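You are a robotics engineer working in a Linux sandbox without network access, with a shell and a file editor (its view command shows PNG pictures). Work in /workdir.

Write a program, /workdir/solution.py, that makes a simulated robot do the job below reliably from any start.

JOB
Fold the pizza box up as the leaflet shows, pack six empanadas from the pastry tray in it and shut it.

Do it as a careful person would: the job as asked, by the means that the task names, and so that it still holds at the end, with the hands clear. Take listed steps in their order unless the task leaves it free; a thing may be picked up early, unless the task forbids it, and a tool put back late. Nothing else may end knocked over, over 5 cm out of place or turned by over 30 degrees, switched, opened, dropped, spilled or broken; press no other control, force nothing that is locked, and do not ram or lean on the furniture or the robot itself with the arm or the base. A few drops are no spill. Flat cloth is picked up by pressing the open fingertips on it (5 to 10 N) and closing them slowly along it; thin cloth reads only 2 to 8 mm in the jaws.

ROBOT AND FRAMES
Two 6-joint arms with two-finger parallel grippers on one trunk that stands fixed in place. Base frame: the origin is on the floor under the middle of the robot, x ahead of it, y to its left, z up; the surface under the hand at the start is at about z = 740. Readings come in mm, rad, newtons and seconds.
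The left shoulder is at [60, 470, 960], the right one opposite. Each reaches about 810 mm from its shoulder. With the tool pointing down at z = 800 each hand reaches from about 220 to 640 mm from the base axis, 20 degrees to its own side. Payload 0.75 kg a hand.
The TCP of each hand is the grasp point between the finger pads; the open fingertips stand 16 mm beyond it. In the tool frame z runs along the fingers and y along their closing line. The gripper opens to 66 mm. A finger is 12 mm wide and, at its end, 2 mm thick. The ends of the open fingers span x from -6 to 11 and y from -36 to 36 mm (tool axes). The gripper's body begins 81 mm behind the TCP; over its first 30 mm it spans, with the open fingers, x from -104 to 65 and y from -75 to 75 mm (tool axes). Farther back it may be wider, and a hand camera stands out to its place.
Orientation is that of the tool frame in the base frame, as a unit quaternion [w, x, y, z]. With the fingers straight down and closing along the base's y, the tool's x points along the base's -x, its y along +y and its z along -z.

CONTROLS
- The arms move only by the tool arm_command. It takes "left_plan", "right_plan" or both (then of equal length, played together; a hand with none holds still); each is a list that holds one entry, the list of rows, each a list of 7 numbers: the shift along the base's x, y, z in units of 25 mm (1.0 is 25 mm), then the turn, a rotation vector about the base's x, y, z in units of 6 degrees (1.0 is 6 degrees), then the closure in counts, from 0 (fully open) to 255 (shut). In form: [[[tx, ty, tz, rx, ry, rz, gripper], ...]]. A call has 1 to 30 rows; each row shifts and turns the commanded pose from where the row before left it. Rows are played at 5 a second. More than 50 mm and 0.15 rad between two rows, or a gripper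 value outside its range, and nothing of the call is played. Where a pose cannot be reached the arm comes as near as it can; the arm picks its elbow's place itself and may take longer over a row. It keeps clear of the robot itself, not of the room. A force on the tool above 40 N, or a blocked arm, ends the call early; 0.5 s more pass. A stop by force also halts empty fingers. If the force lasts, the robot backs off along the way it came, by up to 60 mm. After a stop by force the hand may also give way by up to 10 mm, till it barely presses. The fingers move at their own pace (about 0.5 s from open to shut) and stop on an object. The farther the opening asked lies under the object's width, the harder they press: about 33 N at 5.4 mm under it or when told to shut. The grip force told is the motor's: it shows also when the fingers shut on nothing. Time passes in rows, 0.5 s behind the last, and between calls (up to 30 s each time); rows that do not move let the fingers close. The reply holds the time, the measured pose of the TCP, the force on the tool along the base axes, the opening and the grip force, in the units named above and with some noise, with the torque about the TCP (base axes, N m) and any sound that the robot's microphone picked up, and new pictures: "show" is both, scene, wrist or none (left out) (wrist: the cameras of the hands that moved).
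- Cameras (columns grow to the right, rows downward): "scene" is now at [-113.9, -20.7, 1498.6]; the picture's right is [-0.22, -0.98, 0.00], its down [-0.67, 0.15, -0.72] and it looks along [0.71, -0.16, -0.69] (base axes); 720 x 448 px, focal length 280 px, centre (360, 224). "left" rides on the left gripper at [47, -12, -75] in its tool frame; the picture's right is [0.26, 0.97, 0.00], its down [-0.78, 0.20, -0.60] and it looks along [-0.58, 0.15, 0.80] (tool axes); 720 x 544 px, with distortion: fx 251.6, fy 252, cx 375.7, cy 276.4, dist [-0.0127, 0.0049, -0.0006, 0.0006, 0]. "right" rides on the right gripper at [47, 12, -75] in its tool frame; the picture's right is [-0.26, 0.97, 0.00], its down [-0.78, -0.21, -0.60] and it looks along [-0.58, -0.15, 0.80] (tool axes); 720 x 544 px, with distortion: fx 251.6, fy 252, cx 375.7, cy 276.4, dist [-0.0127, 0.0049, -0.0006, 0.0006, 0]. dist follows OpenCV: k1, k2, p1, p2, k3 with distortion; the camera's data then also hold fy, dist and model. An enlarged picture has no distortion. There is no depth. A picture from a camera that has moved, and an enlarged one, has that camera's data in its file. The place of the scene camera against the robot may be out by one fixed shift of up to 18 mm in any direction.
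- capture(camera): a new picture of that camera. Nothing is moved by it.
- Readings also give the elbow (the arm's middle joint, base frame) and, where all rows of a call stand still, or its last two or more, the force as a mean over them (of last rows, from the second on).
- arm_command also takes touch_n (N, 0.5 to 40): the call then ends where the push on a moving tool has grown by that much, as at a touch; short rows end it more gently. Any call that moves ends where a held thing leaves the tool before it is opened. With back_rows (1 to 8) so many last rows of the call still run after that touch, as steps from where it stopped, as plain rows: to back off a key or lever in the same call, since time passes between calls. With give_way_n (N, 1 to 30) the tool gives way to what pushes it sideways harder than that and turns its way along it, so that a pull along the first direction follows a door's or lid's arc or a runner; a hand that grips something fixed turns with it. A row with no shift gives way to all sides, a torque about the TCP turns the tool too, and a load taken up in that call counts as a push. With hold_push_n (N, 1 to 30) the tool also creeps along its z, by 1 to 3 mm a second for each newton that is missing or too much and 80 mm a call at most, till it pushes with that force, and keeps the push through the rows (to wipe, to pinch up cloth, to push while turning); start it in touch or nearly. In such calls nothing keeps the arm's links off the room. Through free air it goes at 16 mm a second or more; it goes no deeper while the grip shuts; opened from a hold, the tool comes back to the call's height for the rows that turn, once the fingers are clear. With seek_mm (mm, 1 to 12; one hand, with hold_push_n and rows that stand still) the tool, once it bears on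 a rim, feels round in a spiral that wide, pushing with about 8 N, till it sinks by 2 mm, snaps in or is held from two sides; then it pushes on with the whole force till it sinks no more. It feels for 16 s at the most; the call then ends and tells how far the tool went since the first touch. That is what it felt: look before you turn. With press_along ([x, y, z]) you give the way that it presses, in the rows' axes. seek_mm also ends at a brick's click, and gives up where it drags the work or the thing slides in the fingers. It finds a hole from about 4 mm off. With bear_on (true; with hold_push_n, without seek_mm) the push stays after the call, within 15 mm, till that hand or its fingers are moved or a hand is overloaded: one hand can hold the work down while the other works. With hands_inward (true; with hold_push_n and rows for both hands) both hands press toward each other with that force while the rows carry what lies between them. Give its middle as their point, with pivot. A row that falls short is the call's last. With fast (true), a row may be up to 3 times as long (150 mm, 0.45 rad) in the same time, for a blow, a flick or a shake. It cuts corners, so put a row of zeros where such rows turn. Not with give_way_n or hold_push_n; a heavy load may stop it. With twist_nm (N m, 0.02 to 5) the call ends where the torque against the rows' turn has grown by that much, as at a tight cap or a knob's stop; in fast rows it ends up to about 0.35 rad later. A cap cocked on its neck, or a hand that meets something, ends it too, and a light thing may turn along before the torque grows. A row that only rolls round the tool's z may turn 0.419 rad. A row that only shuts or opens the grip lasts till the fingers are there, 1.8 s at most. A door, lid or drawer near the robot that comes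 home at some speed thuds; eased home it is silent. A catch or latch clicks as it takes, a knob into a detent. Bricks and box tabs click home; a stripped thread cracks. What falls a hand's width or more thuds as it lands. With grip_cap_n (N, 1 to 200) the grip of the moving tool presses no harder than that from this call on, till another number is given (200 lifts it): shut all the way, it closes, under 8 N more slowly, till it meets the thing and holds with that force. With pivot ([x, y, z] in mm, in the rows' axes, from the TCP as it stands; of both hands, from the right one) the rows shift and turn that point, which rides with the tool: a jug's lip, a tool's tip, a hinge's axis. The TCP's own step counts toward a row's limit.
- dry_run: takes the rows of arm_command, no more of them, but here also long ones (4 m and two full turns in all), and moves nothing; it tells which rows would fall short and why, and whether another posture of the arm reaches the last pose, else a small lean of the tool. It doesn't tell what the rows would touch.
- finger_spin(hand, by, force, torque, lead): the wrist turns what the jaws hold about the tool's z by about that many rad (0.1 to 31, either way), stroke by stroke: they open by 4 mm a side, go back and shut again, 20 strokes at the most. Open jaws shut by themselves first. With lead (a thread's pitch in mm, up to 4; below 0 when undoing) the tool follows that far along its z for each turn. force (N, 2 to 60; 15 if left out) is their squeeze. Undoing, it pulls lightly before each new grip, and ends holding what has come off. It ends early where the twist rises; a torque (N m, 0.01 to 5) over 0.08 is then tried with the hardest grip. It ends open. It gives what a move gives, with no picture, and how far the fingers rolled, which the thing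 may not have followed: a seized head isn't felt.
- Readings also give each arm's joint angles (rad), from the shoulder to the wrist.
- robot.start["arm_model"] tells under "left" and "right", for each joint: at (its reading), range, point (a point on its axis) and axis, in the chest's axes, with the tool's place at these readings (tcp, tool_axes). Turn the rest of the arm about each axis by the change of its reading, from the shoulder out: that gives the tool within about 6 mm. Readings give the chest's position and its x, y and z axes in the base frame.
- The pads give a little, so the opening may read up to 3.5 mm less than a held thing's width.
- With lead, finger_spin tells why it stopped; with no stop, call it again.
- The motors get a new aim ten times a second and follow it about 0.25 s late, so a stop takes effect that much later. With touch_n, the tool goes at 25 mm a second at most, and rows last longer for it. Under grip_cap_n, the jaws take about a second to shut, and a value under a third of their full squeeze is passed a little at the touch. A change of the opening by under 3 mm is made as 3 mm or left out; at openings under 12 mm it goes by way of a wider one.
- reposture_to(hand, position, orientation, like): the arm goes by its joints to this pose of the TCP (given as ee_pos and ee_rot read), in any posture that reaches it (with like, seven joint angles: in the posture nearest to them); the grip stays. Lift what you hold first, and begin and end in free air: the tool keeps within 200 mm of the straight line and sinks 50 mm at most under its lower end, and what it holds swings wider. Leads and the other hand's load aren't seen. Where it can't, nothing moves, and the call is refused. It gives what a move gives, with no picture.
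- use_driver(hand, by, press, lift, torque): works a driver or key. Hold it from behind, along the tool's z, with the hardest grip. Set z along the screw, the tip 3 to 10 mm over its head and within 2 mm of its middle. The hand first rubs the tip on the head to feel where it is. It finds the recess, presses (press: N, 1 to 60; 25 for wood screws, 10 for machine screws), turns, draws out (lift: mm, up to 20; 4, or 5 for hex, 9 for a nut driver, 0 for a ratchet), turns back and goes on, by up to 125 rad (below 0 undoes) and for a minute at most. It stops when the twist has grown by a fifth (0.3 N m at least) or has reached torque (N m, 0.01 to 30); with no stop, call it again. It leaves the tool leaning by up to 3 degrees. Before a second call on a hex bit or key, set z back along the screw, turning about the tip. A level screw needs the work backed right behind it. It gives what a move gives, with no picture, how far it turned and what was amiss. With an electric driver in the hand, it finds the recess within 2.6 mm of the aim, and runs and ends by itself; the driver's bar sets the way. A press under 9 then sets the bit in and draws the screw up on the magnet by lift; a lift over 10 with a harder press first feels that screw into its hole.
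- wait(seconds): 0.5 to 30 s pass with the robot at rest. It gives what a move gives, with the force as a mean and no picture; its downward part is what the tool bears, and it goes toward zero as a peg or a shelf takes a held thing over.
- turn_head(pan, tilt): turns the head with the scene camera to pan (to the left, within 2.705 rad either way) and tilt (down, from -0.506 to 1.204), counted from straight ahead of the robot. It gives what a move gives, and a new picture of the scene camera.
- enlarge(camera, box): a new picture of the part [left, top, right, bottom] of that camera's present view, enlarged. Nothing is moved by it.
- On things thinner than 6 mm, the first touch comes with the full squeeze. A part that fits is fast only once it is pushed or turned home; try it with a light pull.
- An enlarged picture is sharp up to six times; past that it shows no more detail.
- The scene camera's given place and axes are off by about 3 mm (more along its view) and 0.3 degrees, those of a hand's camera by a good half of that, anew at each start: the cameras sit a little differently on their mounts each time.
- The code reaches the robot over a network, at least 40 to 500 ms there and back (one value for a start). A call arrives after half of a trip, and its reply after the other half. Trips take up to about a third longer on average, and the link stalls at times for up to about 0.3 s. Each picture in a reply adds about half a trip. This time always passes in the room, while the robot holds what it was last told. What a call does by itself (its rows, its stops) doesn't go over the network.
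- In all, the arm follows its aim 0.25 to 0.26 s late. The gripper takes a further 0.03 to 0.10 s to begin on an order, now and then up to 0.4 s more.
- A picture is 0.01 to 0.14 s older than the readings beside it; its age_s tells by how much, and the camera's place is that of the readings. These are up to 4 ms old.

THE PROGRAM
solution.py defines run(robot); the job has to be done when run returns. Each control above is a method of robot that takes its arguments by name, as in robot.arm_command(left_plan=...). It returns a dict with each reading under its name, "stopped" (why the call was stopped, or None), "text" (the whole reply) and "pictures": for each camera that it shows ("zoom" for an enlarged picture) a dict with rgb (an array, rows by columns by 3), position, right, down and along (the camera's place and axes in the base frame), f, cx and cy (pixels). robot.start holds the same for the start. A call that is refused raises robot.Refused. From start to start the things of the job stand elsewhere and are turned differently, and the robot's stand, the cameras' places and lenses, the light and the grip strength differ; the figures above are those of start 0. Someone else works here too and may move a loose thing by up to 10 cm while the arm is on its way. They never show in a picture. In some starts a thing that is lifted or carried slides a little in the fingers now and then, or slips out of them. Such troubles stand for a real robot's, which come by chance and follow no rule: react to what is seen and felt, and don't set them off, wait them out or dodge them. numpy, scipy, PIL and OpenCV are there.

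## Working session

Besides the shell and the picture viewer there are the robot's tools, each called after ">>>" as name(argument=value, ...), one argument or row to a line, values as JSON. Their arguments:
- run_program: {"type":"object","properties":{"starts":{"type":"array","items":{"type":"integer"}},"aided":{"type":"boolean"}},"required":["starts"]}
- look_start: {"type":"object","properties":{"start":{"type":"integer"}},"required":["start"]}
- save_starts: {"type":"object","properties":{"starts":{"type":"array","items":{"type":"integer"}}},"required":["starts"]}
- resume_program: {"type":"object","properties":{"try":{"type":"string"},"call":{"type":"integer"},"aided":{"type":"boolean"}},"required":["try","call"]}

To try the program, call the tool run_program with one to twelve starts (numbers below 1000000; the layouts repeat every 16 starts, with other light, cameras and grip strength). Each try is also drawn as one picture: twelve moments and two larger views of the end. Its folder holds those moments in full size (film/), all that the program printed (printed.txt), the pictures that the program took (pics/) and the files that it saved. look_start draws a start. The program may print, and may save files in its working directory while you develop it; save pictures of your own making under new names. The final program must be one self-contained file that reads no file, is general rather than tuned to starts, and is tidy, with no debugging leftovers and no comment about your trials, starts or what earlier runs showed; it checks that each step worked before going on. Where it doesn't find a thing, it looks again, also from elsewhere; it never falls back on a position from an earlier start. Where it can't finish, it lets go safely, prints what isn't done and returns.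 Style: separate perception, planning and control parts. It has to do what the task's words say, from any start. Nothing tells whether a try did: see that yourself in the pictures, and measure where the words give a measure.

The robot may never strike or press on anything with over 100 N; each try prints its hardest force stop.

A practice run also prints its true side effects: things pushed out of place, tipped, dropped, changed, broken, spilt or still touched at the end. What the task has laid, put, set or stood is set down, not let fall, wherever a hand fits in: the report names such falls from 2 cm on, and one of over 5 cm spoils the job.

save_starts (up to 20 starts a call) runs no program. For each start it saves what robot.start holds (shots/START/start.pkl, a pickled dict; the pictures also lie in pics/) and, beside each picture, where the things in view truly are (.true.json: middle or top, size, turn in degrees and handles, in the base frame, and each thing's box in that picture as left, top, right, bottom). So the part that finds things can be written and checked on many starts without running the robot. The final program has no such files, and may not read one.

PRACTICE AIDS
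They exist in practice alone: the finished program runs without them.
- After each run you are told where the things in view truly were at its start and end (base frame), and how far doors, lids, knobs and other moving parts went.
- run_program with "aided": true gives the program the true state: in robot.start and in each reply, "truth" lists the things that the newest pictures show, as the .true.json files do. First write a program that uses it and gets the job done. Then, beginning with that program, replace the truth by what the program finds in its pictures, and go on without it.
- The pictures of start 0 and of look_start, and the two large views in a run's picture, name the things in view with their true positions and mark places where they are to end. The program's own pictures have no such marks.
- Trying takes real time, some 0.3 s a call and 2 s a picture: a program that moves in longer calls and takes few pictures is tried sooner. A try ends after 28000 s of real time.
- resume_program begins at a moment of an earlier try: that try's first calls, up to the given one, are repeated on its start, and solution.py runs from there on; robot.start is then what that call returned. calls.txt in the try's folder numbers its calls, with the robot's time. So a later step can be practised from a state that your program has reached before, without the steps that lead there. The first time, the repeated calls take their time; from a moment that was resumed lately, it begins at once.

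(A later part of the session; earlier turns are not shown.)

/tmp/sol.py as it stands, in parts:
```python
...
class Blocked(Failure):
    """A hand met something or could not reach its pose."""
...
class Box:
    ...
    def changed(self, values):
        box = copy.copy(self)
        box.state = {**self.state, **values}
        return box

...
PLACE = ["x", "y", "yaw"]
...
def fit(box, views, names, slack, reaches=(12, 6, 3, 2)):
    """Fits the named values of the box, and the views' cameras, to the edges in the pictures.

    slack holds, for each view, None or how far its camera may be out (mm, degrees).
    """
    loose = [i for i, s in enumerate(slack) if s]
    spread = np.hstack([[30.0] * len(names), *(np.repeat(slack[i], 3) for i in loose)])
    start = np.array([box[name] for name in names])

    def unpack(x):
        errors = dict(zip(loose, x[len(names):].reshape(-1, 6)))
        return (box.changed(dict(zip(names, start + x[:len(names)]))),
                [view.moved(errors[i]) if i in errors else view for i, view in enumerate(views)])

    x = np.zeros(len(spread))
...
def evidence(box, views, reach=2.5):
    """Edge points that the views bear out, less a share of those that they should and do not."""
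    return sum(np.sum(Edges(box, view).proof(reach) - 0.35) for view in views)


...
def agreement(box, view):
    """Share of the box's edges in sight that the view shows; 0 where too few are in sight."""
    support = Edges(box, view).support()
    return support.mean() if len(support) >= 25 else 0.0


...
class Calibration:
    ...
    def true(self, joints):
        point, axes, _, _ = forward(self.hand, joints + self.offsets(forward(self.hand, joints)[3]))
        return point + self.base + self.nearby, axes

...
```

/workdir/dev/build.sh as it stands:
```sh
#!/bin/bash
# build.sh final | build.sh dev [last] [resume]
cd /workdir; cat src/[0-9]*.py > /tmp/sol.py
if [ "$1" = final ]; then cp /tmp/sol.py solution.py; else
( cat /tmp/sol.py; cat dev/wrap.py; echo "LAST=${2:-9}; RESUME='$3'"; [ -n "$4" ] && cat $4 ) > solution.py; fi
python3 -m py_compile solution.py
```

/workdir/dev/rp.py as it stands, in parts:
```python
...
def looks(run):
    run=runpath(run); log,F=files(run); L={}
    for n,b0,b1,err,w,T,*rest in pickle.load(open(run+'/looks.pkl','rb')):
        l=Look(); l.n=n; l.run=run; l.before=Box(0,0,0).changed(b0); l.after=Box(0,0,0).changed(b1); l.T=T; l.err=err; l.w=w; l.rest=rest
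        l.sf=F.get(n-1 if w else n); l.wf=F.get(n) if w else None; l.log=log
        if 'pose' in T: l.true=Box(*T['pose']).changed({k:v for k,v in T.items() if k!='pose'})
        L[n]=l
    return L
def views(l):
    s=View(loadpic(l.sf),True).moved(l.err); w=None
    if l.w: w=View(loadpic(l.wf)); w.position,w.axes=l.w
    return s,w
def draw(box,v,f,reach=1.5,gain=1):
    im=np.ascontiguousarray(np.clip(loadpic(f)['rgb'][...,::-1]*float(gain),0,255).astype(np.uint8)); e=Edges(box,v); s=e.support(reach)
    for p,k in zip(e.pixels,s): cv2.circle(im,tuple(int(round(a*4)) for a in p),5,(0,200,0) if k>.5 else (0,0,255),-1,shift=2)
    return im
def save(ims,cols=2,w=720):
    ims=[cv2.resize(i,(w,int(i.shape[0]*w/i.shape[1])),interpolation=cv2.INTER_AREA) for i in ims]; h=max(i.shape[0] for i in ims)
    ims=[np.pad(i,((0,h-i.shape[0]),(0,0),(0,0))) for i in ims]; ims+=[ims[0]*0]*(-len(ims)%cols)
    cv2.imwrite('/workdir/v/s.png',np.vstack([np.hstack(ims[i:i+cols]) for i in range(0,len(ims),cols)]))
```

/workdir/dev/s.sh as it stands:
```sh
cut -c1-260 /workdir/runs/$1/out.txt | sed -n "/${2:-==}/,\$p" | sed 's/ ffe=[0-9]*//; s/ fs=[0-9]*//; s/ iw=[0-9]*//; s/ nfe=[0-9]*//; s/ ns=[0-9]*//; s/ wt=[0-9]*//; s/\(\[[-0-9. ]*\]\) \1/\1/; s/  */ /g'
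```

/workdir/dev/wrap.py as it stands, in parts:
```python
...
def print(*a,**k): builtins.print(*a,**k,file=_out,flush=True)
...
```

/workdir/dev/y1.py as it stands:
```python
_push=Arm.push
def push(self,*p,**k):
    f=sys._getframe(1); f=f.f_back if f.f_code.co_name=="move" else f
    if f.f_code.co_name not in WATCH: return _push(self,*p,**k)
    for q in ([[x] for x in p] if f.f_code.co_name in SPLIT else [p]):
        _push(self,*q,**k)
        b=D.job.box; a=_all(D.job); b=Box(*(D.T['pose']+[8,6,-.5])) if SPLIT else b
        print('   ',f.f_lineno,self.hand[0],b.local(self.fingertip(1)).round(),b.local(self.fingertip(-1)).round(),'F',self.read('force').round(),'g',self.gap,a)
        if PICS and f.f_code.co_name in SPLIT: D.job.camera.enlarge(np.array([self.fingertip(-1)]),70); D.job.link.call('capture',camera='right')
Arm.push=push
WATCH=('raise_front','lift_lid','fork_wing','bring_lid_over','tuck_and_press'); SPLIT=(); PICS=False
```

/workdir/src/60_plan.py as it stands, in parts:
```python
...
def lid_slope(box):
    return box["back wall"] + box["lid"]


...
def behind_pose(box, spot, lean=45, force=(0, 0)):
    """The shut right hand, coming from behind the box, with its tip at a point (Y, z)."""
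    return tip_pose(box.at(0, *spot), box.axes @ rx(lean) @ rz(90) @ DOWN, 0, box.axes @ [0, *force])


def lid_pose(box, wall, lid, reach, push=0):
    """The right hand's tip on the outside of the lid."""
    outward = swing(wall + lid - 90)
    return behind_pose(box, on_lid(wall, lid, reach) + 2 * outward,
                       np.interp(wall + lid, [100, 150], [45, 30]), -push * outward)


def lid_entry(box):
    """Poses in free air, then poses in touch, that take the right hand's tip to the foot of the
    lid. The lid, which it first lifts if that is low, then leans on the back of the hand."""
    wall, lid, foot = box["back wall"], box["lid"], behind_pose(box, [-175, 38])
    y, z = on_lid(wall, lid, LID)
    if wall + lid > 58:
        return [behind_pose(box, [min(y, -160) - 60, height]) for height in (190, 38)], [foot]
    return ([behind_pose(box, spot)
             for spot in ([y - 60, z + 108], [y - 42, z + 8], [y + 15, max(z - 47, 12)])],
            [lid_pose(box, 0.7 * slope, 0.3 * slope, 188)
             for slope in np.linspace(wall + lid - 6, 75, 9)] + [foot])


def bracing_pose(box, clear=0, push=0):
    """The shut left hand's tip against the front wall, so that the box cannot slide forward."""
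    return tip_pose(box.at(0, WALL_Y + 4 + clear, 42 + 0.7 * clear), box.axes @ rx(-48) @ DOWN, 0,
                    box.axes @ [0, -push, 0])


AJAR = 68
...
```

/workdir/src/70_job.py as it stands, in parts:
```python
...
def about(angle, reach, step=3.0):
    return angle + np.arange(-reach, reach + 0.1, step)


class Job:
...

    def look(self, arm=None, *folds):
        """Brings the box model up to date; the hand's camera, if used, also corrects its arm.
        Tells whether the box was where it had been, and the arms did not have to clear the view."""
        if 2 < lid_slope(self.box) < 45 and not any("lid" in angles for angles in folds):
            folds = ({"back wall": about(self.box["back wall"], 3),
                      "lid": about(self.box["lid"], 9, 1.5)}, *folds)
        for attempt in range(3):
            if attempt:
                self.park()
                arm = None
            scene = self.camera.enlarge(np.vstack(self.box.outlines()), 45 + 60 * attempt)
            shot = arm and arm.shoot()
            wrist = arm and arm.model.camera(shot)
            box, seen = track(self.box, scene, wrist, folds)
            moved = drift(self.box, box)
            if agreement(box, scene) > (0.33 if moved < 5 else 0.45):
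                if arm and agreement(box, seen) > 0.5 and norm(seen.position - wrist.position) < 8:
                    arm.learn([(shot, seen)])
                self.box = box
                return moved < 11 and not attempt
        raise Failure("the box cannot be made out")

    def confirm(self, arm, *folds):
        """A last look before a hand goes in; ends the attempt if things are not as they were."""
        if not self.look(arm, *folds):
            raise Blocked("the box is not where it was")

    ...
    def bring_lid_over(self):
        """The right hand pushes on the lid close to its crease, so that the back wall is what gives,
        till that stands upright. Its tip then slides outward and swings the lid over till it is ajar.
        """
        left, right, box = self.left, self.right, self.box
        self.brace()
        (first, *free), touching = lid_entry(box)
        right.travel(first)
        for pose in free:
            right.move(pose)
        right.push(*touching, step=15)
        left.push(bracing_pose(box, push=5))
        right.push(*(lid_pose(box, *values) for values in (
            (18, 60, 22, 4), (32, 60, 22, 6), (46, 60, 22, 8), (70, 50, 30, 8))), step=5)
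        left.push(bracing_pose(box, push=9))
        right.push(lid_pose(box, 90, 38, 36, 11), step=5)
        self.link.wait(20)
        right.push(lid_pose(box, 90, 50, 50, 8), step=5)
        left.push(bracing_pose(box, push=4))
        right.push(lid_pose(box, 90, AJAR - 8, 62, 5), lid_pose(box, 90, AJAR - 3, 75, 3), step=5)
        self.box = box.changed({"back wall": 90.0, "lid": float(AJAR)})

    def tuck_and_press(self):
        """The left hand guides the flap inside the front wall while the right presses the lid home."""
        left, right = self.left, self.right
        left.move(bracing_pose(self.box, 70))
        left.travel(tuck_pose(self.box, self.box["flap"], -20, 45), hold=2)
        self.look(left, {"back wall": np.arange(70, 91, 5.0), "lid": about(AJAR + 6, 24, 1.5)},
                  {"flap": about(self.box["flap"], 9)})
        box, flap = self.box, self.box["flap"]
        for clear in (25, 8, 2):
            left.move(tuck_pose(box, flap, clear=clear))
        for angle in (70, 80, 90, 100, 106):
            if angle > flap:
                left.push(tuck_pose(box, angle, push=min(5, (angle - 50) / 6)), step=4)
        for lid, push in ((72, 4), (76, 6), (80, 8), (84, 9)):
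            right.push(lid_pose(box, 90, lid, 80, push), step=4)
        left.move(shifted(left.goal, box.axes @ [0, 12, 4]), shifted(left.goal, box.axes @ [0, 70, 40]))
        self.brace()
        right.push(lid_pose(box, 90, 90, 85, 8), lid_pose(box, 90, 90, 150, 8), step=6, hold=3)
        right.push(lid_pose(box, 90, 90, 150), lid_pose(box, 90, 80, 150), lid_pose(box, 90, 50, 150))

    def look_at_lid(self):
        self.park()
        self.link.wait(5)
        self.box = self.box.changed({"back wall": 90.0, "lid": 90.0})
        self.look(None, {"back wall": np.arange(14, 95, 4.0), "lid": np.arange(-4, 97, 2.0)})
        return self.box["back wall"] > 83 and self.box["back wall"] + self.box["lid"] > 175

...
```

```bash
cd /workdir; cat src/45_eyes.py; cd dev; python3 - <<'E'
from rp import *
ims=[]
for run,n in (('096_start41',47),('094_start44',1150)):
    l=looks(run)[n]; s,w=views(l); print(l.after.state); print(l.true.state)
    t=l.after.changed({k:l.true[k] for k in ('x','y','yaw','back wall','lid','flap')}); t=t.changed({'x':t['x']-9,'y':t['y']+4}) if n==47 else t
    t,_=fit(t,[s],PLACE,[None]); print([round(t[k],1) for k in PLACE],agreement(l.after,s),agreement(t,s),evidence(l.after,[s]),evidence(t,[s]))
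    ims+=[draw(l.after,s,l.sf),draw(t,s,l.sf)]
save(ims,2,640)
E
grep "look#" ../runs/094_start41/out.txt | sed -n '1p;30p;60p;90p;100p'
```

```text
TRAY_SIDE = np.array([[x, y, TABLE] for x in (230, 680) for y in (-170, 400)])
FAR_SIDE_OF_TABLE = np.array([[x, y, TABLE] for x in (450, 900) for y in (-620, 60)])


class SceneCamera:
    """The head's camera, with what has been found out about where it really is."""

    def __init__(self, link):
        self.link, self.error, self.whole = link, np.zeros(6), None

    def turn(self, pan, tilt):
        self.whole = View(self.link.call("turn_head", pan=pan, tilt=tilt)["pictures"]["scene"], True)
        return self.whole.moved(self.error)

    def enlarge(self, points, margin):
        """A new, enlarged picture of these points with a margin of table around them."""
        around = np.vstack([points + [x, y, 0] for x in (-margin, margin) for y in (-margin, margin)])
        pixels = self.whole.moved(self.error).project(around)
        size = np.array(self.whole.tone.shape[::-1])
        extent = size * np.clip((np.ptp(pixels, axis=0) / size).max(), 1 / 6, 1)
        corner = np.clip((pixels.min(axis=0) + pixels.max(axis=0) - extent) / 2, 0, size - extent)
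        box = np.r_[corner, corner + extent].astype(int).tolist()
        picture = self.link.call("enlarge", camera="scene", box=box)["pictures"]["zoom"]
        return View(picture, True).moved(self.error)

    def show(self, box):
        return self.enlarge(np.vstack(box.outlines()), 45)

    def calibrate(self, box):
        """Takes the camera's height and tilt from the known size of the blank."""
        view = self.show(box)
        box, (seen,) = fit(box, [view], PLACE, [(10, 0.3)], (10, 5, 3, 2, 2))
        self.error += np.r_[seen.position - view.position,
                            np.degrees(rotvec(seen.axes @ view.axes.T))]
        return box


def align(box, view, doubt):
    """A hand's view, with its camera put where the box's edges show it to be."""
    if doubt > 1.5:
        seen = slide(box, view, 48, 8, pitch=3.0)[0]
        turn = np.array([0, 0, box["yaw"] - seen["yaw"]])
        place = box.origin + rz(turn[2]) @ (view.position - seen.origin)
        view = view.moved(np.r_[place - view.position, turn])
    reaches = (24, 16, 8, 4) if doubt > 1.5 else (12, 6, 3)
    return fit(box, [view], [], [(2.5 * doubt, 0.6 * doubt)], reaches)[1][0]


def track(box, scene, wrist, folds):
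    """The box as the views show it now, and the hand's view (if any) with its camera put right.

    folds is a list of dicts; each gives the angles to be tried together for one or two creases.
    """
    box = locate(box, scene, 120, 30)
    views = [scene] + ([align(box, wrist, 1)] if wrist else [])
    for angles in folds:
        box = likeliest(box, views, [dict(zip(angles, values))
                                     for values in itertools.product(*angles.values())])
    if wrist and folds:
        views[1] = align(box, wrist, 1)
    names = PLACE + list({name: 0 for angles in folds for name in angles})
    box, views = fit(box, views, names, [None, (2.0, 0.5)][:len(views)], (4, 2, 2))
    return box, views[1] if wrist else None


{'x': np.float64(405.6387653392512), 'y': np.float64(-221.24086856929364), 'yaw': np.float64(-0.5787697358543804), 'base': 0.0, 'far side': 90.0, 'far front ear': 90.0, 'far back ear': np.float64(81.35942378207729), 'near side': 90.0, 'near front ear': 90.0, 'near back ear': np.float64(80.91018745102161), 'front wall': 90.0, 'wall top': 90.0, 'inner wall': 90.0, 'back wall': np.float64(7.811232026593708), 'lid': np.float64(26.177128254799197), 'far wing': np.float64(96.58598816876132), 'near wing': np.float64(94.83983336427397), 'flap': np.float64(49.37031341149308)}
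{'x': np.float64(415.31482025661415), 'y': np.float64(-224.89660586148335), 'yaw': np.float64(-0.8937266587032174), 'base': 0.0, 'far side': 89.1, 'far front ear': 89.6, 'far back ear': 82.3, 'near side': 88.9, 'near front ear': 89.6, 'near back ear': 81.8, 'front wall': 89.4, 'wall top': 83.2, 'inner wall': 95.9, 'back wall': 16.8, 'lid': 30.0, 'far wing': 97.0, 'near wing': 93.4, 'flap': 60.2}
[np.float64(405.7), np.float64(-221.4), np.float64(-0.6)] 0.53109777 0.42633516 130.13449 64.05231
{'x': np.float64(408.5604800854983), 'y': np.float64(-195.1188945217969), 'yaw': np.float64(2.091113323765379), 'base': 0.0, 'far side': 90.0, 'far front ear': 90.0, 'far back ear': np.float64(84.52572898851724), 'near side': 90.0, 'near front ear': 90.0, 'near back ear': np.float64(81.82720019206802), 'front wall': 90.0, 'wall top': 90.0, 'inner wall': 90.0, 'back wall': np.float64(82.81672674575178), 'lid': np.float64(166.8975709220947), 'far wing': np.float64(90.89903106616775), 'near wing': np.float64(98.6814845752304), 'flap': np.float64(46.807736945179165)}
{'x': np.float64(414.0), 'y': np.float64(-195.66666666666666), 'yaw': np.float64(1.5412186437238857), 'base': 0.0, 'far side': 90.2, 'far front ear': 89.6, 'far back ear': 88.4, 'near side': 89.5, 'near front ear': 89.6, 'near back ear': 89.4, 'front wall': 89.5, 'wall top': 82.5, 'inner wall': 96.6, 'back wall': 87.8, 'lid': 94.0, 'far wing': 95.4, 'near wing': 95.9, 'flap': 85.8}
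[np.float64(408.5), np.float64(-197.3), np.float64(2.0)] 0.6575368 0.41403326 131.25525 97.41424
  look#12 368,-313,-8 e[-5.5  1.   0.3] s0.88   
  look#170 437,-343,-2 e[-6.7  3.5  0.1] s0.69 w0.61 [-0.1 -0.5  0.3] ns=84/86 
  look#350 401,-259,1 e[-7.2  3.5 -0. ] s0.76   
  look#573 407,-215,-1 e[-9.   3.7  0.2] s0.65  bw=4/2 l=13/16 
  look#643 403,-210,-2 e[-9.   3.8  0.3] s0.63 w0.52 [-0.2  0.5 -0.9] bw=5/2 l=-1/2 
```

View /workdir/v/s.png

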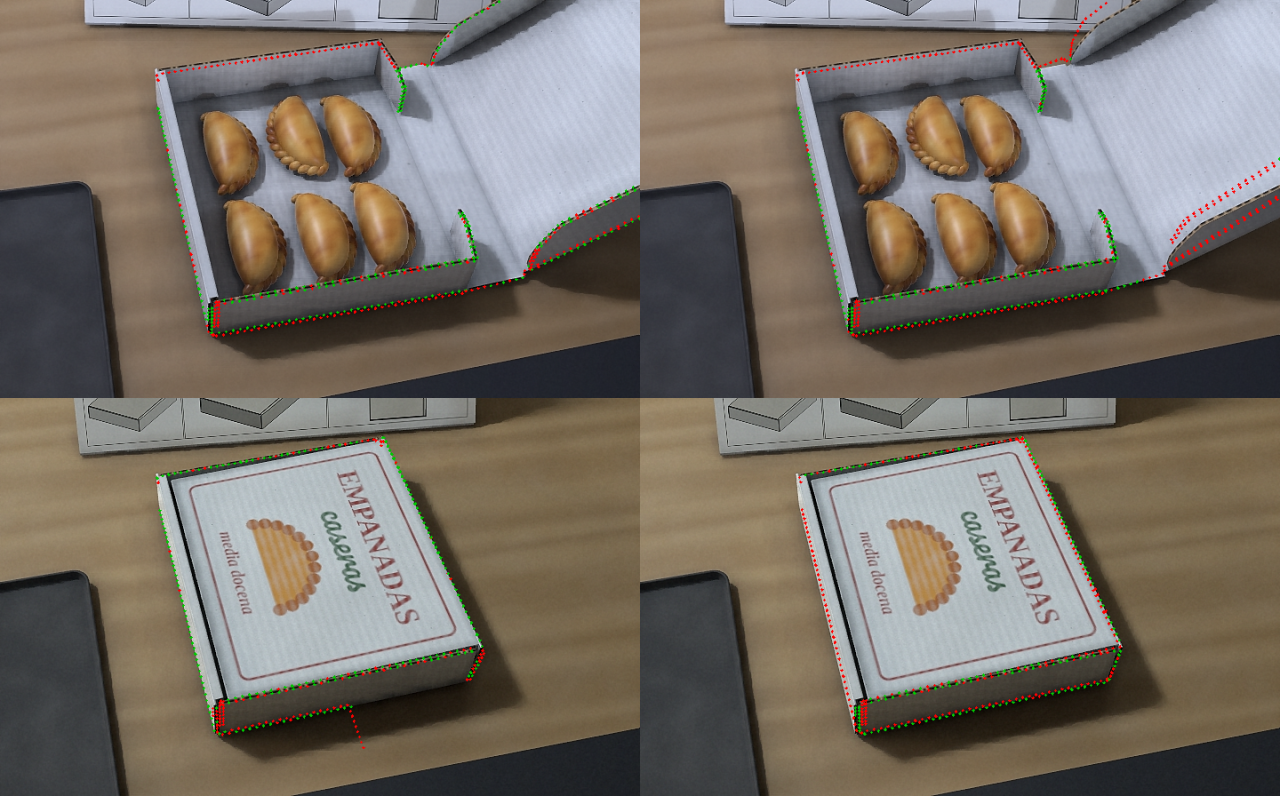

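```bash
cd /workdir; python3 - <<'E'
import sys; sys.path.insert(0,'dev'); from ed import *
sub('v','''    spread = np.hstack([[30.0] * len(names), *(np.repeat(slack[i], 3) for i in loose)])''','''    spread = np.hstack([[30.0 if name in PLACE else 3.0 for name in names],
                        *(np.repeat(slack[i], 3) for i in loose)])''')
sub('p','''             for slope in np.linspace(wall + lid - 6, 75, 9)] + [foot])''','''             for slope in np.linspace(wall + lid - 6, 75, 9)]
            + [behind_pose(box, spot, 60) for spot in ([-140, 194], [-148, 90])] + [foot])''')
sub('j','self.box["back wall"] > 83 and self.box["back wall"] + self.box["lid"] > 175','self.box["back wall"] > 78 and lid_slope(self.box) > 174')
E
grep -n "^PLACE" src/*.py
bash dev/build.sh dev 8 /workdir/runs/094_start41/ck7.pkl dev/y1.py
```

```text
src/30_view.py:6:PLACE = ["x", "y", "yaw"]
```

>>> resume_program(
  try="094_start41",
  call=997,
  aided=true,
)

```text
start 41: the program ran to its end; ended at 2320 s after 94 calls; force stops 0; side effects: emp tray tipped; emp tray on the floor; emp tray was pushed out of place; picture: runs/097_start41/film.png
truly, at the start (base frame, mm): pizza box middle [373.0, -314.0, 741.0], turned 172.0 degrees; empanada middle [408.0, 30.0, 758.0], turned -97.0 degrees; pizza box inside top [373.0, -315.0, 743.0], turned 172.0 degrees; empanada middle [414.0, 146.0, 758.0], turned -91.0 degrees; empanada middle [248.0, 155.0, 758.0], turned -89.0 degrees; empanada middle [325.0, 34.0, 758.0], turned -90.0 degrees; empanada middle [331.0, 150.0, 758.0], turned -95.0 degrees; empanada middle [242.0, 39.0, 758.0], turned -96.0 degrees; pastry tray middle [328.0, 92.0, 746.0], turned -93.0 degrees; pizza box front wall middle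 [392.0, -179.0, 741.0], turned to -0.0 degrees (shut 90.0, open 0.0); pizza box wall top middle [396.0, -151.0, 741.0], turned to -0.0 degrees (shut 90.0, open 0.0); pizza box right front ear middle [243.0, -157.0, 741.0], turned to 0.0 degrees (shut 90.0, open 0.0); pizza box inner wall middle [400.0, -124.0, 741.0], turned to 0.0 degrees (shut 90.0, open 0.0); pizza box right side middle [224.0, -293.0, 741.0], turned to 0.0 degrees (shut 90.0, open 0.0); pizza box left front ear middle [542.0, -198.0, 741.0], turned to 0.0 degrees (shut 90.0, open 0.0); pizza box left side middle [523.0, -335.0, 741.0], turned to 0.0 degrees (shut 90.0, open 0.0)
truly, at the end (base frame, mm): pizza box middle [452.0, 188.0, 741.0], turned -180.0 degrees; empanada middle [502.0, 111.0, 757.0], turned -178.0 degrees; pizza box inside top [452.0, 186.0, 743.0], turned -180.0 degrees; empanada middle [393.0, 110.0, 757.0], turned -179.0 degrees; empanada middle [507.0, 158.0, 757.0], turned 2.0 degrees; empanada middle [389.0, 156.0, 757.0], turned -177.0 degrees; empanada middle [499.0, 213.0, 757.0], turned -178.0 degrees; empanada middle [390.0, 209.0, 757.0], turned -178.0 degrees; pizza box right front ear middle [353.0, 295.0, 767.0], turned to 89.6 degrees (shut 90.0, open 0.0); pizza box wall top middle [451.0, 296.0, 791.0], turned to 83.0 degrees (shut 90.0, open 0.0); pizza box front wall middle [451.0, 300.0, 766.0], turned to 89.5 degrees (shut 90.0, open 0.0); pizza box inner wall middle [451.0, 293.0, 767.0], turned to 96.1 degrees (shut 90.0, open 0.0); pizza box right side middle [325.0, 187.0, 766.0], turned to 88.8 degrees (shut 90.0, open 0.0)
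truly, parts that move: pizza box front wall turns from 90 (shut) to 0 (open) degrees: -0 at the start, -0 to 89.5 on the way, 89.5 at the end; pizza box wall top turns from 90 (shut) to 0 (open) degrees: -0 at the start, -0 to 83 on the way, 83 at the end; pizza box right front ear turns from 90 (shut) to 0 (open) degrees: 0 at the start, 0 to 89.7 on the way, 89.6 at the end; pizza box inner wall turns from 90 (shut) to 0 (open) degrees: 0 at the start, 0 to 96.1 on the way, 96.1 at the end; pizza box right side turns from 90 (shut) to 0 (open) degrees: 0 at the start, 0 to 88.9 on the way, 88.8 at the end; pizza box left front ear turns from 90 (shut) to 0 (open) degrees: 0 at the start, 0 to 0 on the way, 0 at the end; pizza box left side turns from 90 (shut) to 0 (open) degrees: 0 at the start, 0 to 89.2 on the way, 89.1 at the end; pizza box right back ear turns from 90 (shut) to 0 (open) degrees: 81.4 at the start, 81.4 to 86 on the way, 81.4 at the end
```

```bash
cd /workdir; bash dev/s.sh 097_start41 | head -50
```

```text
== shutting the lid
 1945 r [ 1. -405. 84.] F [ 1. -1. 2.] g 0.0 bw=6 fbe=82 fw=97 f=48 fw=90 l=12 nbe=81 nw=93 [ 413.4 -221.6 -1.7]
 1945 r [ 0. -349. 28.] F [ 2. -2. 2.] g 0.0 bw=6 fbe=82 fw=97 f=48 fw=90 l=12 nbe=81 nw=93 [ 413.4 -221.6 -1.7]
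 1946 r [ -1. -176. 39.] F [ 2. -2. 2.] g 0.0 bw=22 fbe=82 fw=97 f=48 fw=90 l=60 nbe=82 nw=93 [ 413.3 -219.7 -1.8]
 1947 l [ -2. 110. 54.] F [ 3. -3. -3.] g 0.0 bw=22 fbe=82 fw=97 f=48 fw=90 l=61 nbe=82 nw=93 [ 413. -222.3 -1.5]
 1948 r [ -6. -112. 71.] F [ 0. -2. -2.] g 0.0 bw=25 fbe=82 fw=97 f=48 fw=90 l=68 nbe=82 nw=93 [ 414. -175.7 -1.5]
 1950 l [ -5. 105. 57.] F [-0. 1. -3.] g 0.0 bw=25 fbe=82 fw=97 f=48 fw=90 l=68 nbe=82 nw=93 [ 414. -175.7 -1.5]
 1951 r [ -7. -87. 75.] F [-1. -2. -2.] g 0.0 bw=25 fbe=82 fw=97 f=48 fw=90 l=70 nbe=82 nw=93 [ 414.3 -152.7 -1.8]
 1953 r [ -6. -74. 77.] F [-1. -4. -3.] g 0.0 bw=25 fbe=82 fw=97 f=48 fw=90 l=75 nbe=82 nw=93 [ 415. -144.7 -2.1]
 1954 l [ -2. 112. 46.] F [-1. 1. 0.] g 0.0 bw=25 fbe=82 fw=97 f=48 fw=90 l=75 nbe=82 nw=93 [ 415. -144.7 -2.1]
 1955 r [ -1. -47. 82.] F [-5. -5. 3.] g 0.0 bw=25 fbe=86 fw=97 f=48 fw=90 l=84 nbe=86 nw=93 [ 415.7 -128.3 -1.3]
 over bw=25 fbe=86 fw=97 f=48 fw=90 l=84 nbe=86 nw=93 [ 415.7 -128.3 -1.3]
 1961 l [ 1. 185. 91.] F [ 5. -5. -3.] g 0.0 bw=25 fbe=86 fw=97 f=48 fw=90 l=84 nbe=86 nw=93 [ 415.7 -128.3 -1.3]
 look#34 406,-162,-1 e[-10. -33.6 0.4] s0.40 w0.11 [-0.9 0.9 -0. ] bw=91/25 l=87/84 f=40/48 WRONG
 look#42 407,-124,-1 e[-8.6 4.4 0.6] s0.56 bw=90/21 l=89/40 f=52/49 WRONG
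 1967 l [-40. 144. 82.] F [-4. 4. 2.] g 0.0 bw=21 fbe=86 fw=97 f=49 fw=90 l=40 nbe=82 nw=93 [ 415.6 -128.1 -1.3]
 1967 l [-39. 129. 82.] F [-4. 4. 1.] g 0.0 bw=21 fbe=86 fw=97 f=49 fw=90 l=40 nbe=82 nw=93 [ 415.6 -128.1 -1.3]
 1967 l [-41. 122. 81.] F [-3. 5. 1.] g 0.0 bw=21 fbe=86 fw=97 f=49 fw=90 l=40 nbe=82 nw=93 [ 415.6 -128.1 -1.3]
 1970 l [-41. 109. 75.] F [-3. 5. 2.] g 0.0 bw=21 fbe=86 fw=97 f=49 fw=90 l=40 nbe=82 nw=93 [ 415.6 -128.1 -1.3]
 1970 l [-43. 101. 72.] F [-3. 4. 2.] g 0.0 bw=21 fbe=86 fw=97 f=49 fw=90 l=40 nbe=82 nw=93 [ 415.6 -128.1 -1.3]
 1970 l [-43. 95. 68.] F [-4. 6. 1.] g 0.0 bw=21 fbe=86 fw=97 f=49 fw=90 l=40 nbe=82 nw=93 [ 415.6 -128.1 -1.3]
 1970 l [-43. 88. 66.] F [-4. 6. 1.] g 0.0 bw=21 fbe=86 fw=97 f=49 fw=90 l=40 nbe=82 nw=93 [ 415.6 -128.1 -1.3]
 1970 l [-43. 84. 65.] F [-4. 5. 1.] g 0.0 bw=21 fbe=86 fw=97 f=49 fw=90 l=40 nbe=82 nw=93 [ 415.6 -128.1 -1.3]
 1972 r [ -1. -37. 74.] F [-4. -8. 7.] g 0.0 fbe=83 fw=97 f=85 fw=90 l=51 nbe=82 nw=93 [444.1 103.7 1.1]
 1972 r [ -0. -35. 69.] F [-3. -6. 7.] g 0.0 fbe=83 fw=97 f=95 fw=90 l=50 nbe=82 nw=93 [444.4 108.4 1.2]
 1972 r [ -4. -35. 58.] F [ 0. -2. 4.] g 0.0 fbe=83 fw=97 f=76 fw=90 l=44 nbe=82 nw=93 [444.1 131.7 0.6]
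 1972 r [ -6. -35. 51.] F [ 2. -2. 2.] g 0.0 fbe=83 fw=97 f=75 fw=90 l=41 nbe=82 nw=93 [444.7 139.3 0.1]
 1973 l [-40. 161. 103.] F [ 4. -4. -2.] g 0.0 fbe=83 fw=97 f=75 fw=90 l=41 nbe=82 nw=93 [444.7 139.3 0.1]
 1975 r [-1. 28. 41.] F [ -5. -12. 5.] g 0.0 fbe=83 fw=97 f=107 fw=90 l=39 nbe=82 nw=93 [449.8 199.9 0. ]
 1976 r [ -1. 4. 145.] F [ 5. 4. -2.] g 0.0 bw=2 fbe=83 fw=97 f=62 fw=90 l=44 nbe=82 nw=93 [451.9 187.9 0.5]
 tucked bw=2 fbe=83 fw=97 f=62 fw=90 l=44 nbe=82 nw=93 [451.9 187.9 0.5]
 look#91 525,-34,1 e[ 73.7 -221.9 0.5] s0.17 bw=90/2 l=86/39 WRONG
 look#92 525,-34,1 e[ 73.1 -221.9 0.5] s0.18 bw=90/2 l=92/39 WRONG
 look#93 481,5,29 e[ 29.3 -183.2 28.7] s0.32 bw=95/2 l=8/39 WRONG
FAILED Failure('the box cannot be made out') ['shut:1993', 'insist:2076', 'insist:1551', 'a:2074', 'attempt:1991', 'look_at_lid:1982', 'look:1472'] bw=2 fbe=83 fw=97 f=62 fw=90 l=39 nbe=81 nw=93 [451.7 187.7 0.3]
END real 388 cpu 25
```

```bash
cd /workdir; python3 - <<'E'
import sys; sys.path.insert(0,'dev'); from ed import *
sub('p','42 + 0.7 * clear','32 + 0.8 * clear')
sub('j','''    def look(self, arm=None, *folds):''','''    def look(self, arm=None, *folds, slack=5):''')
sub('j','(0.33 if moved < 5 else 0.45)','(0.33 if moved < slack else 0.45)')
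sub('j','return moved < 11 and not attempt','return moved < slack + 6 and not attempt')
sub('j','''    def confirm(self, arm, *folds):''','''    def confirm(self, arm, *folds, slack=5):''')
sub('j','if not self.look(arm, *folds):','if not self.look(arm, *folds, slack=slack):')
sub('j','''        left.push(bracing_pose(box, push=5))
        right.push(*(lid_pose''','''        right.push(*(lid_pose''')
sub('j','''        left.push(bracing_pose(box, push=9))
        right.push(lid_pose(box, 90, 38, 36, 11), step=5)
''','''        right.push(lid_pose(box, 90, 38, 36, 11), step=5)
        left.push(bracing_pose(box, push=8))
''')
sub('j','''        left.push(bracing_pose(box, push=4))
''','''        left.push(bracing_pose(box, push=3))
''')
sub('j','''        self.look(left, {"back wall": np.arange(70, 91, 5.0), "lid": about(AJAR + 6, 24, 1.5)},
                  {"flap": about(self.box["flap"], 9)})
        box, flap = self.box, self.box["flap"]
''','''        self.confirm(left, {"back wall": np.arange(20, 91, 5.0), "lid": np.arange(50, 125, 2.0)},
                     {"flap": about(self.box["flap"], 15)}, slack=20)
        box, flap = self.box, self.box["flap"]
        if box["back wall"] < 72:
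            raise Blocked("the back wall is not upright")
''')
E
bash dev/build.sh dev 8 /workdir/runs/094_start41/ck7.pkl dev/y1.py
```

```text
(no output)
```

>>> resume_program(
  try="094_start41",
  call=997,
  aided=true,
)

```text
start 41: the program ran to its end; ended at 2250 s after 81 calls; force stops 0; side effects: none; picture: runs/098_start41/film.png
truly, at the start (base frame, mm): pizza box middle [373.0, -314.0, 741.0], turned 172.0 degrees; empanada middle [408.0, 30.0, 758.0], turned -97.0 degrees; pizza box inside top [373.0, -315.0, 743.0], turned 172.0 degrees; empanada middle [414.0, 146.0, 758.0], turned -91.0 degrees; empanada middle [248.0, 155.0, 758.0], turned -89.0 degrees; empanada middle [325.0, 34.0, 758.0], turned -90.0 degrees; empanada middle [331.0, 150.0, 758.0], turned -95.0 degrees; empanada middle [242.0, 39.0, 758.0], turned -96.0 degrees; pastry tray middle [328.0, 92.0, 746.0], turned -93.0 degrees; pizza box front wall middle [392.0, -179.0, 741.0], turned to -0.0 degrees (shut 90.0, open 0.0); pizza box wall top middle [396.0, -151.0, 741.0], turned to -0.0 degrees (shut 90.0, open 0.0); pizza box right front ear middle [243.0, -157.0, 741.0], turned to 0.0 degrees (shut 90.0, open 0.0); pizza box inner wall middle [400.0, -124.0, 741.0], turned to 0.0 degrees (shut 90.0, open 0.0); pizza box right side middle [224.0, -293.0, 741.0], turned to 0.0 degrees (shut 90.0, open 0.0); pizza box left front ear middle [542.0, -198.0, 741.0], turned to 0.0 degrees (shut 90.0, open 0.0); pizza box left side middle [523.0, -335.0, 741.0], turned to 0.0 degrees (shut 90.0, open 0.0)
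truly, at the end (base frame, mm): pizza box middle [417.0, -222.0, 741.0], turned 180.0 degrees; empanada middle [468.0, -161.0, 757.0], turned 178.0 degrees; empanada middle [362.0, -160.0, 757.0], turned 178.0 degrees
truly, parts that move: pizza box front wall turns from 90 (shut) to 0 (open) degrees: -0 at the start, -0 to 90.5 on the way, 89.5 at the end; pizza box wall top turns from 90 (shut) to 0 (open) degrees: -0 at the start, -0 to 85.7 on the way, 85.7 at the end; pizza box right front ear turns from 90 (shut) to 0 (open) degrees: 0 at the start, 0 to 90.6 on the way, 89.6 at the end; pizza box inner wall turns from 90 (shut) to 0 (open) degrees: 0 at the start, 0 to 96.1 on the way, 94 at the end; pizza box right side turns from 90 (shut) to 0 (open) degrees: 0 at the start, 0 to 88.9 on the way, 88.9 at the end; pizza box left front ear turns from 90 (shut) to 0 (open) degrees: 0 at the start, 0 to 0 on the way, 0 at the end; pizza box left side turns from 90 (shut) to 0 (open) degrees: 0 at the start, 0 to 89.2 on the way, 89.2 at the end; pizza box right back ear turns from 90 (shut) to 0 (open) degrees: 81.4 at the start, 81.4 to 90.8 on the way, 90.8 at the end
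```

```bash
cd /workdir; bash dev/s.sh 098_start41 | head -50
```

```text
== shutting the lid
 1945 r [ 0. -404. 83.] F [ 1. -1. 2.] g 0.0 bw=6 fbe=82 fw=97 f=48 fw=90 l=12 nbe=81 nw=93 [ 413.4 -221.6 -1.7]
 1945 r [ 0. -349. 28.] F [ 2. -2. 2.] g 0.0 bw=6 fbe=82 fw=97 f=48 fw=90 l=12 nbe=81 nw=93 [ 413.4 -221.6 -1.7]
 1946 r [ -1. -177. 40.] F [ 2. -2. 2.] g 0.0 bw=22 fbe=82 fw=97 f=48 fw=90 l=60 nbe=82 nw=93 [ 413.3 -220.3 -1.8]
 1947 r [ -6. -113. 72.] F [-0. -3. -3.] g 0.0 bw=71 fbe=88 fw=97 f=48 fw=90 l=55 nbe=88 nw=93 [ 413.3 -218.7 -1.8]
 1949 r [ -8. -87. 76.] F [ 0. -1. -2.] g 0.0 bw=87 fbe=89 fw=97 f=48 fw=90 l=55 nbe=89 nw=93 [ 413.3 -218.7 -1.8]
 1950 l [ -1. 110. 37.] F [ 3. 3. -0.] g 0.0 bw=90 fbe=90 fw=97 f=48 fw=90 l=55 nbe=90 nw=93 [ 412.7 -225.7 -1.8]
 1952 r [ -5. -74. 79.] F [-1. -3. -1.] g 0.0 bw=90 fbe=90 fw=97 f=49 fw=90 l=62 nbe=90 nw=93 [ 413. -226.3 -1.5]
 1953 l [ -1. 114. 33.] F [ 0. -0. 1.] g 0.0 bw=90 fbe=90 fw=97 f=49 fw=90 l=62 nbe=90 nw=93 [ 413. -226.3 -1.5]
 1954 r [ -2. -47. 82.] F [-5. -4. 2.] g 0.0 bw=90 fbe=90 fw=97 f=49 fw=90 l=68 nbe=90 nw=93 [ 413.7 -220.3 -1.3]
 over bw=90 fbe=90 fw=97 f=49 fw=90 l=68 nbe=90 nw=93 [ 413.7 -220.3 -1.3]
 1960 l [ 3. 186. 90.] F [ 5. -5. -3.] g 0.0 bw=90 fbe=90 fw=97 f=49 fw=90 l=68 nbe=90 nw=93 [ 413.7 -220.3 -1.3]
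 look#32 405,-216,-1 e[-8.7 4.4 0.3] s0.47 w0.59 [-2.3 0.7 0. ] bw=88/90 l=70/68 f=48/49 
 1968 l [-40. 147. 83.] F [-4. 6. 1.] g 0.0 bw=90 fbe=90 fw=97 f=49 fw=90 l=68 nbe=90 nw=93 [ 413.7 -220.3 -1.3]
 1968 l [-40. 129. 85.] F [-4. 6. 1.] g 0.0 bw=90 fbe=90 fw=97 f=49 fw=90 l=68 nbe=90 nw=93 [ 413.7 -220.3 -1.3]
 1968 l [-40. 124. 85.] F [-4. 8. 1.] g 0.0 bw=90 fbe=90 fw=97 f=49 fw=90 l=68 nbe=90 nw=93 [ 413.7 -220.3 -1.3]
 1971 l [-42. 113. 70.] F [-6. 10. 1.] g 0.0 bw=90 fbe=90 fw=97 f=68 fw=90 l=68 nbe=90 nw=93 [ 413.7 -220.3 -1.3]
 1971 l [-42. 107. 65.] F [-5. 12. -1.] g 0.0 bw=90 fbe=90 fw=97 f=79 fw=90 l=68 nbe=90 nw=93 [ 413.7 -220.3 -1.3]
 1971 l [-41. 101. 62.] F [-4. 10. -0.] g 0.0 bw=90 fbe=90 fw=97 f=89 fw=90 l=68 nbe=90 nw=93 [ 413.7 -220.3 -1.3]
 1971 l [-41. 93. 60.] F [-5. 12. 0.] g 0.0 bw=90 fbe=90 fw=97 f=100 fw=90 l=68 nbe=90 nw=93 [ 413.7 -220. -1.3]
 1971 l [-41. 89. 59.] F [-5. 13. -1.] g 0.0 bw=90 fbe=90 fw=97 f=105 fw=90 l=68 nbe=90 nw=93 [ 413.7 -220. -1.3]
 1973 r [ 1. -41. 80.] F [ -7. -10. 14.] g 0.0 bw=90 fbe=90 fw=97 f=113 fw=90 l=71 nbe=90 nw=93 [ 416. -215.3 -0.5]
 1973 r [ 2. -39. 79.] F [ -5. -11. 20.] g 0.0 bw=90 fbe=90 fw=97 f=113 fw=90 l=71 nbe=90 nw=93 [ 417.3 -213.7 -0.3]
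 1973 r [ 3. -39. 79.] F [ -7. -12. 27.] g 0.0 bw=90 fbe=90 fw=97 f=113 fw=90 l=72 nbe=90 nw=93 [ 417.7 -213.7 -0.3]
 1973 r [ 4. -37. 77.] F [ -9. -16. 35.] g 0.0 bw=90 fbe=90 fw=97 f=113 fw=90 l=74 nbe=90 nw=93 [ 418.7 -213.3 -0.3]
 1974 l [-41. 160. 102.] F [ 5. -7. -2.] g 0.0 bw=88 fbe=90 fw=97 f=87 fw=90 l=93 nbe=90 nw=93 [ 415.7 -208.3 -0.3]
 1976 r [ 5. 28. 56.] F [ -4. -14. 17.] g 0.0 bw=91 fbe=90 fw=97 f=88 fw=90 l=91 nbe=91 nw=93 [ 417. -213.3 -0.5]
 1977 r [ -1. 1. 149.] F [ 4. 2. -2.] g 0.0 bw=89 fbe=90 fw=97 f=86 fw=90 l=93 nbe=91 nw=93 [ 417. -215.3 -0.5]
 tucked bw=89 fbe=90 fw=97 f=86 fw=90 l=93 nbe=91 nw=93 [ 417. -215.3 -0.5]
 look#78 409,-220,-0 e[-7.8 2. 0.3] s0.51 bw=89/89 l=90/93 
CK8 call 79 t 2249 real 279 bw=89 fbe=90 fw=97 f=86 fw=90 l=93 nbe=91 nw=93 [ 417. -221.7 -0.5]
DONE ([(50, -58, 17, 0, 0), (-56, -57, 17, -1, 0), (56, -2, 17, 1, 0), (-59, -1, 17, 0, 0), (50, 61, 17, -1, 0), (-56, 61, 17, -1, 0)], [])
END real 281 cpu 15
```

```bash
cd /workdir; python3 - <<'E'
import sys; sys.path.insert(0,'dev'); from ed import *
sub('j','for angle in (70, 80, 90, 100, 106):','for angle in (70, 80, 90, 100):')
sub('j','''((72, 4), (76, 6), (80, 8), (84, 9)):
            right.push(lid_pose(box, 90, lid, 80, push), step=4)''','''((72, 3), (76, 5), (80, 6), (84, 6)):
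            right.push(lid_pose(box, 90, lid, 72, push), step=4)''')
sub('j','(18, 60, 22, 4), (32, 60, 22, 6), (46, 60, 22, 8), (70, 50, 30, 8)','(18, 60, 22, 3), (32, 60, 22, 5), (46, 60, 22, 5), (70, 50, 30, 6)')
sub('j','lid_pose(box, 90, 38, 36, 11)','lid_pose(box, 90, 42, 36, 8)')
sub('j','bracing_pose(box, push=8)','bracing_pose(box, push=5)')
sub('j','''        right.push(lid_pose(box, 90, 50, 50, 8), step=5)
        left.push(bracing_pose(box, push=3))
        right.push(lid_pose(box, 90, AJAR - 8, 62, 5), lid_pose(box, 90, AJAR - 3, 75, 3), step=5)
''','''        right.push(lid_pose(box, 90, 53, 50, 6), lid_pose(box, 90, AJAR - 3, 75, 3), step=5)
''')
sub('j','lid_pose(box, 90, 90, 85, 8), lid_pose(box, 90, 90, 150, 8)','lid_pose(box, 90, 90, 80, 5), lid_pose(box, 90, 90, 150, 6)')
E
bash dev/build.sh dev 8 /workdir/runs/094_start41/ck7.pkl dev/y1.py
```

```text
(no output)
```

>>> resume_program(
  try="094_start41",
  call=997,
  aided=true,
)

```text
start 41: the program ran to its end; ended at 2245 s after 75 calls; force stops 0; side effects: none; picture: runs/099_start41/film.png
truly, at the start (base frame, mm): pizza box middle [373.0, -314.0, 741.0], turned 172.0 degrees; empanada middle [408.0, 30.0, 758.0], turned -97.0 degrees; pizza box inside top [373.0, -315.0, 743.0], turned 172.0 degrees; empanada middle [414.0, 146.0, 758.0], turned -91.0 degrees; empanada middle [248.0, 155.0, 758.0], turned -89.0 degrees; empanada middle [325.0, 34.0, 758.0], turned -90.0 degrees; empanada middle [331.0, 150.0, 758.0], turned -95.0 degrees; empanada middle [242.0, 39.0, 758.0], turned -96.0 degrees; pastry tray middle [328.0, 92.0, 746.0], turned -93.0 degrees; pizza box front wall middle [392.0, -179.0, 741.0], turned to -0.0 degrees (shut 90.0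, open 0.0); pizza box wall top middle [396.0, -151.0, 741.0], turned to -0.0 degrees (shut 90.0, open 0.0); pizza box right front ear middle [243.0, -157.0, 741.0], turned to 0.0 degrees (shut 90.0, open 0.0); pizza box inner wall middle [400.0, -124.0, 741.0], turned to 0.0 degrees (shut 90.0, open 0.0); pizza box right side middle [224.0, -293.0, 741.0], turned to 0.0 degrees (shut 90.0, open 0.0); pizza box left front ear middle [542.0, -198.0, 741.0], turned to 0.0 degrees (shut 90.0, open 0.0); pizza box left side middle [523.0, -335.0, 741.0], turned to 0.0 degrees (shut 90.0, open 0.0)
truly, at the end (base frame, mm): pizza box middle [418.0, -225.0, 741.0], turned 179.0 degrees; empanada middle [469.0, -166.0, 757.0], turned 178.0 degrees; empanada middle [363.0, -164.0, 757.0], turned 178.0 degrees
truly, parts that move: pizza box front wall turns from 90 (shut) to 0 (open) degrees: -0 at the start, -0 to 89.5 on the way, 89.5 at the end; pizza box wall top turns from 90 (shut) to 0 (open) degrees: -0 at the start, -0 to 85.5 on the way, 85.5 at the end; pizza box right front ear turns from 90 (shut) to 0 (open) degrees: 0 at the start, 0 to 90 on the way, 89.6 at the end; pizza box inner wall turns from 90 (shut) to 0 (open) degrees: 0 at the start, 0 to 96.1 on the way, 94.7 at the end; pizza box right side turns from 90 (shut) to 0 (open) degrees: 0 at the start, 0 to 89.4 on the way, 89.4 at the end; pizza box left front ear turns from 90 (shut) to 0 (open) degrees: 0 at the start, 0 to 0 on the way, 0 at the end; pizza box left side turns from 90 (shut) to 0 (open) degrees: 0 at the start, 0 to 89.2 on the way, 89.2 at the end; pizza box right back ear turns from 90 (shut) to 0 (open) degrees: 81.4 at the start, 81.4 to 90 on the way, 89.5 at the end
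```

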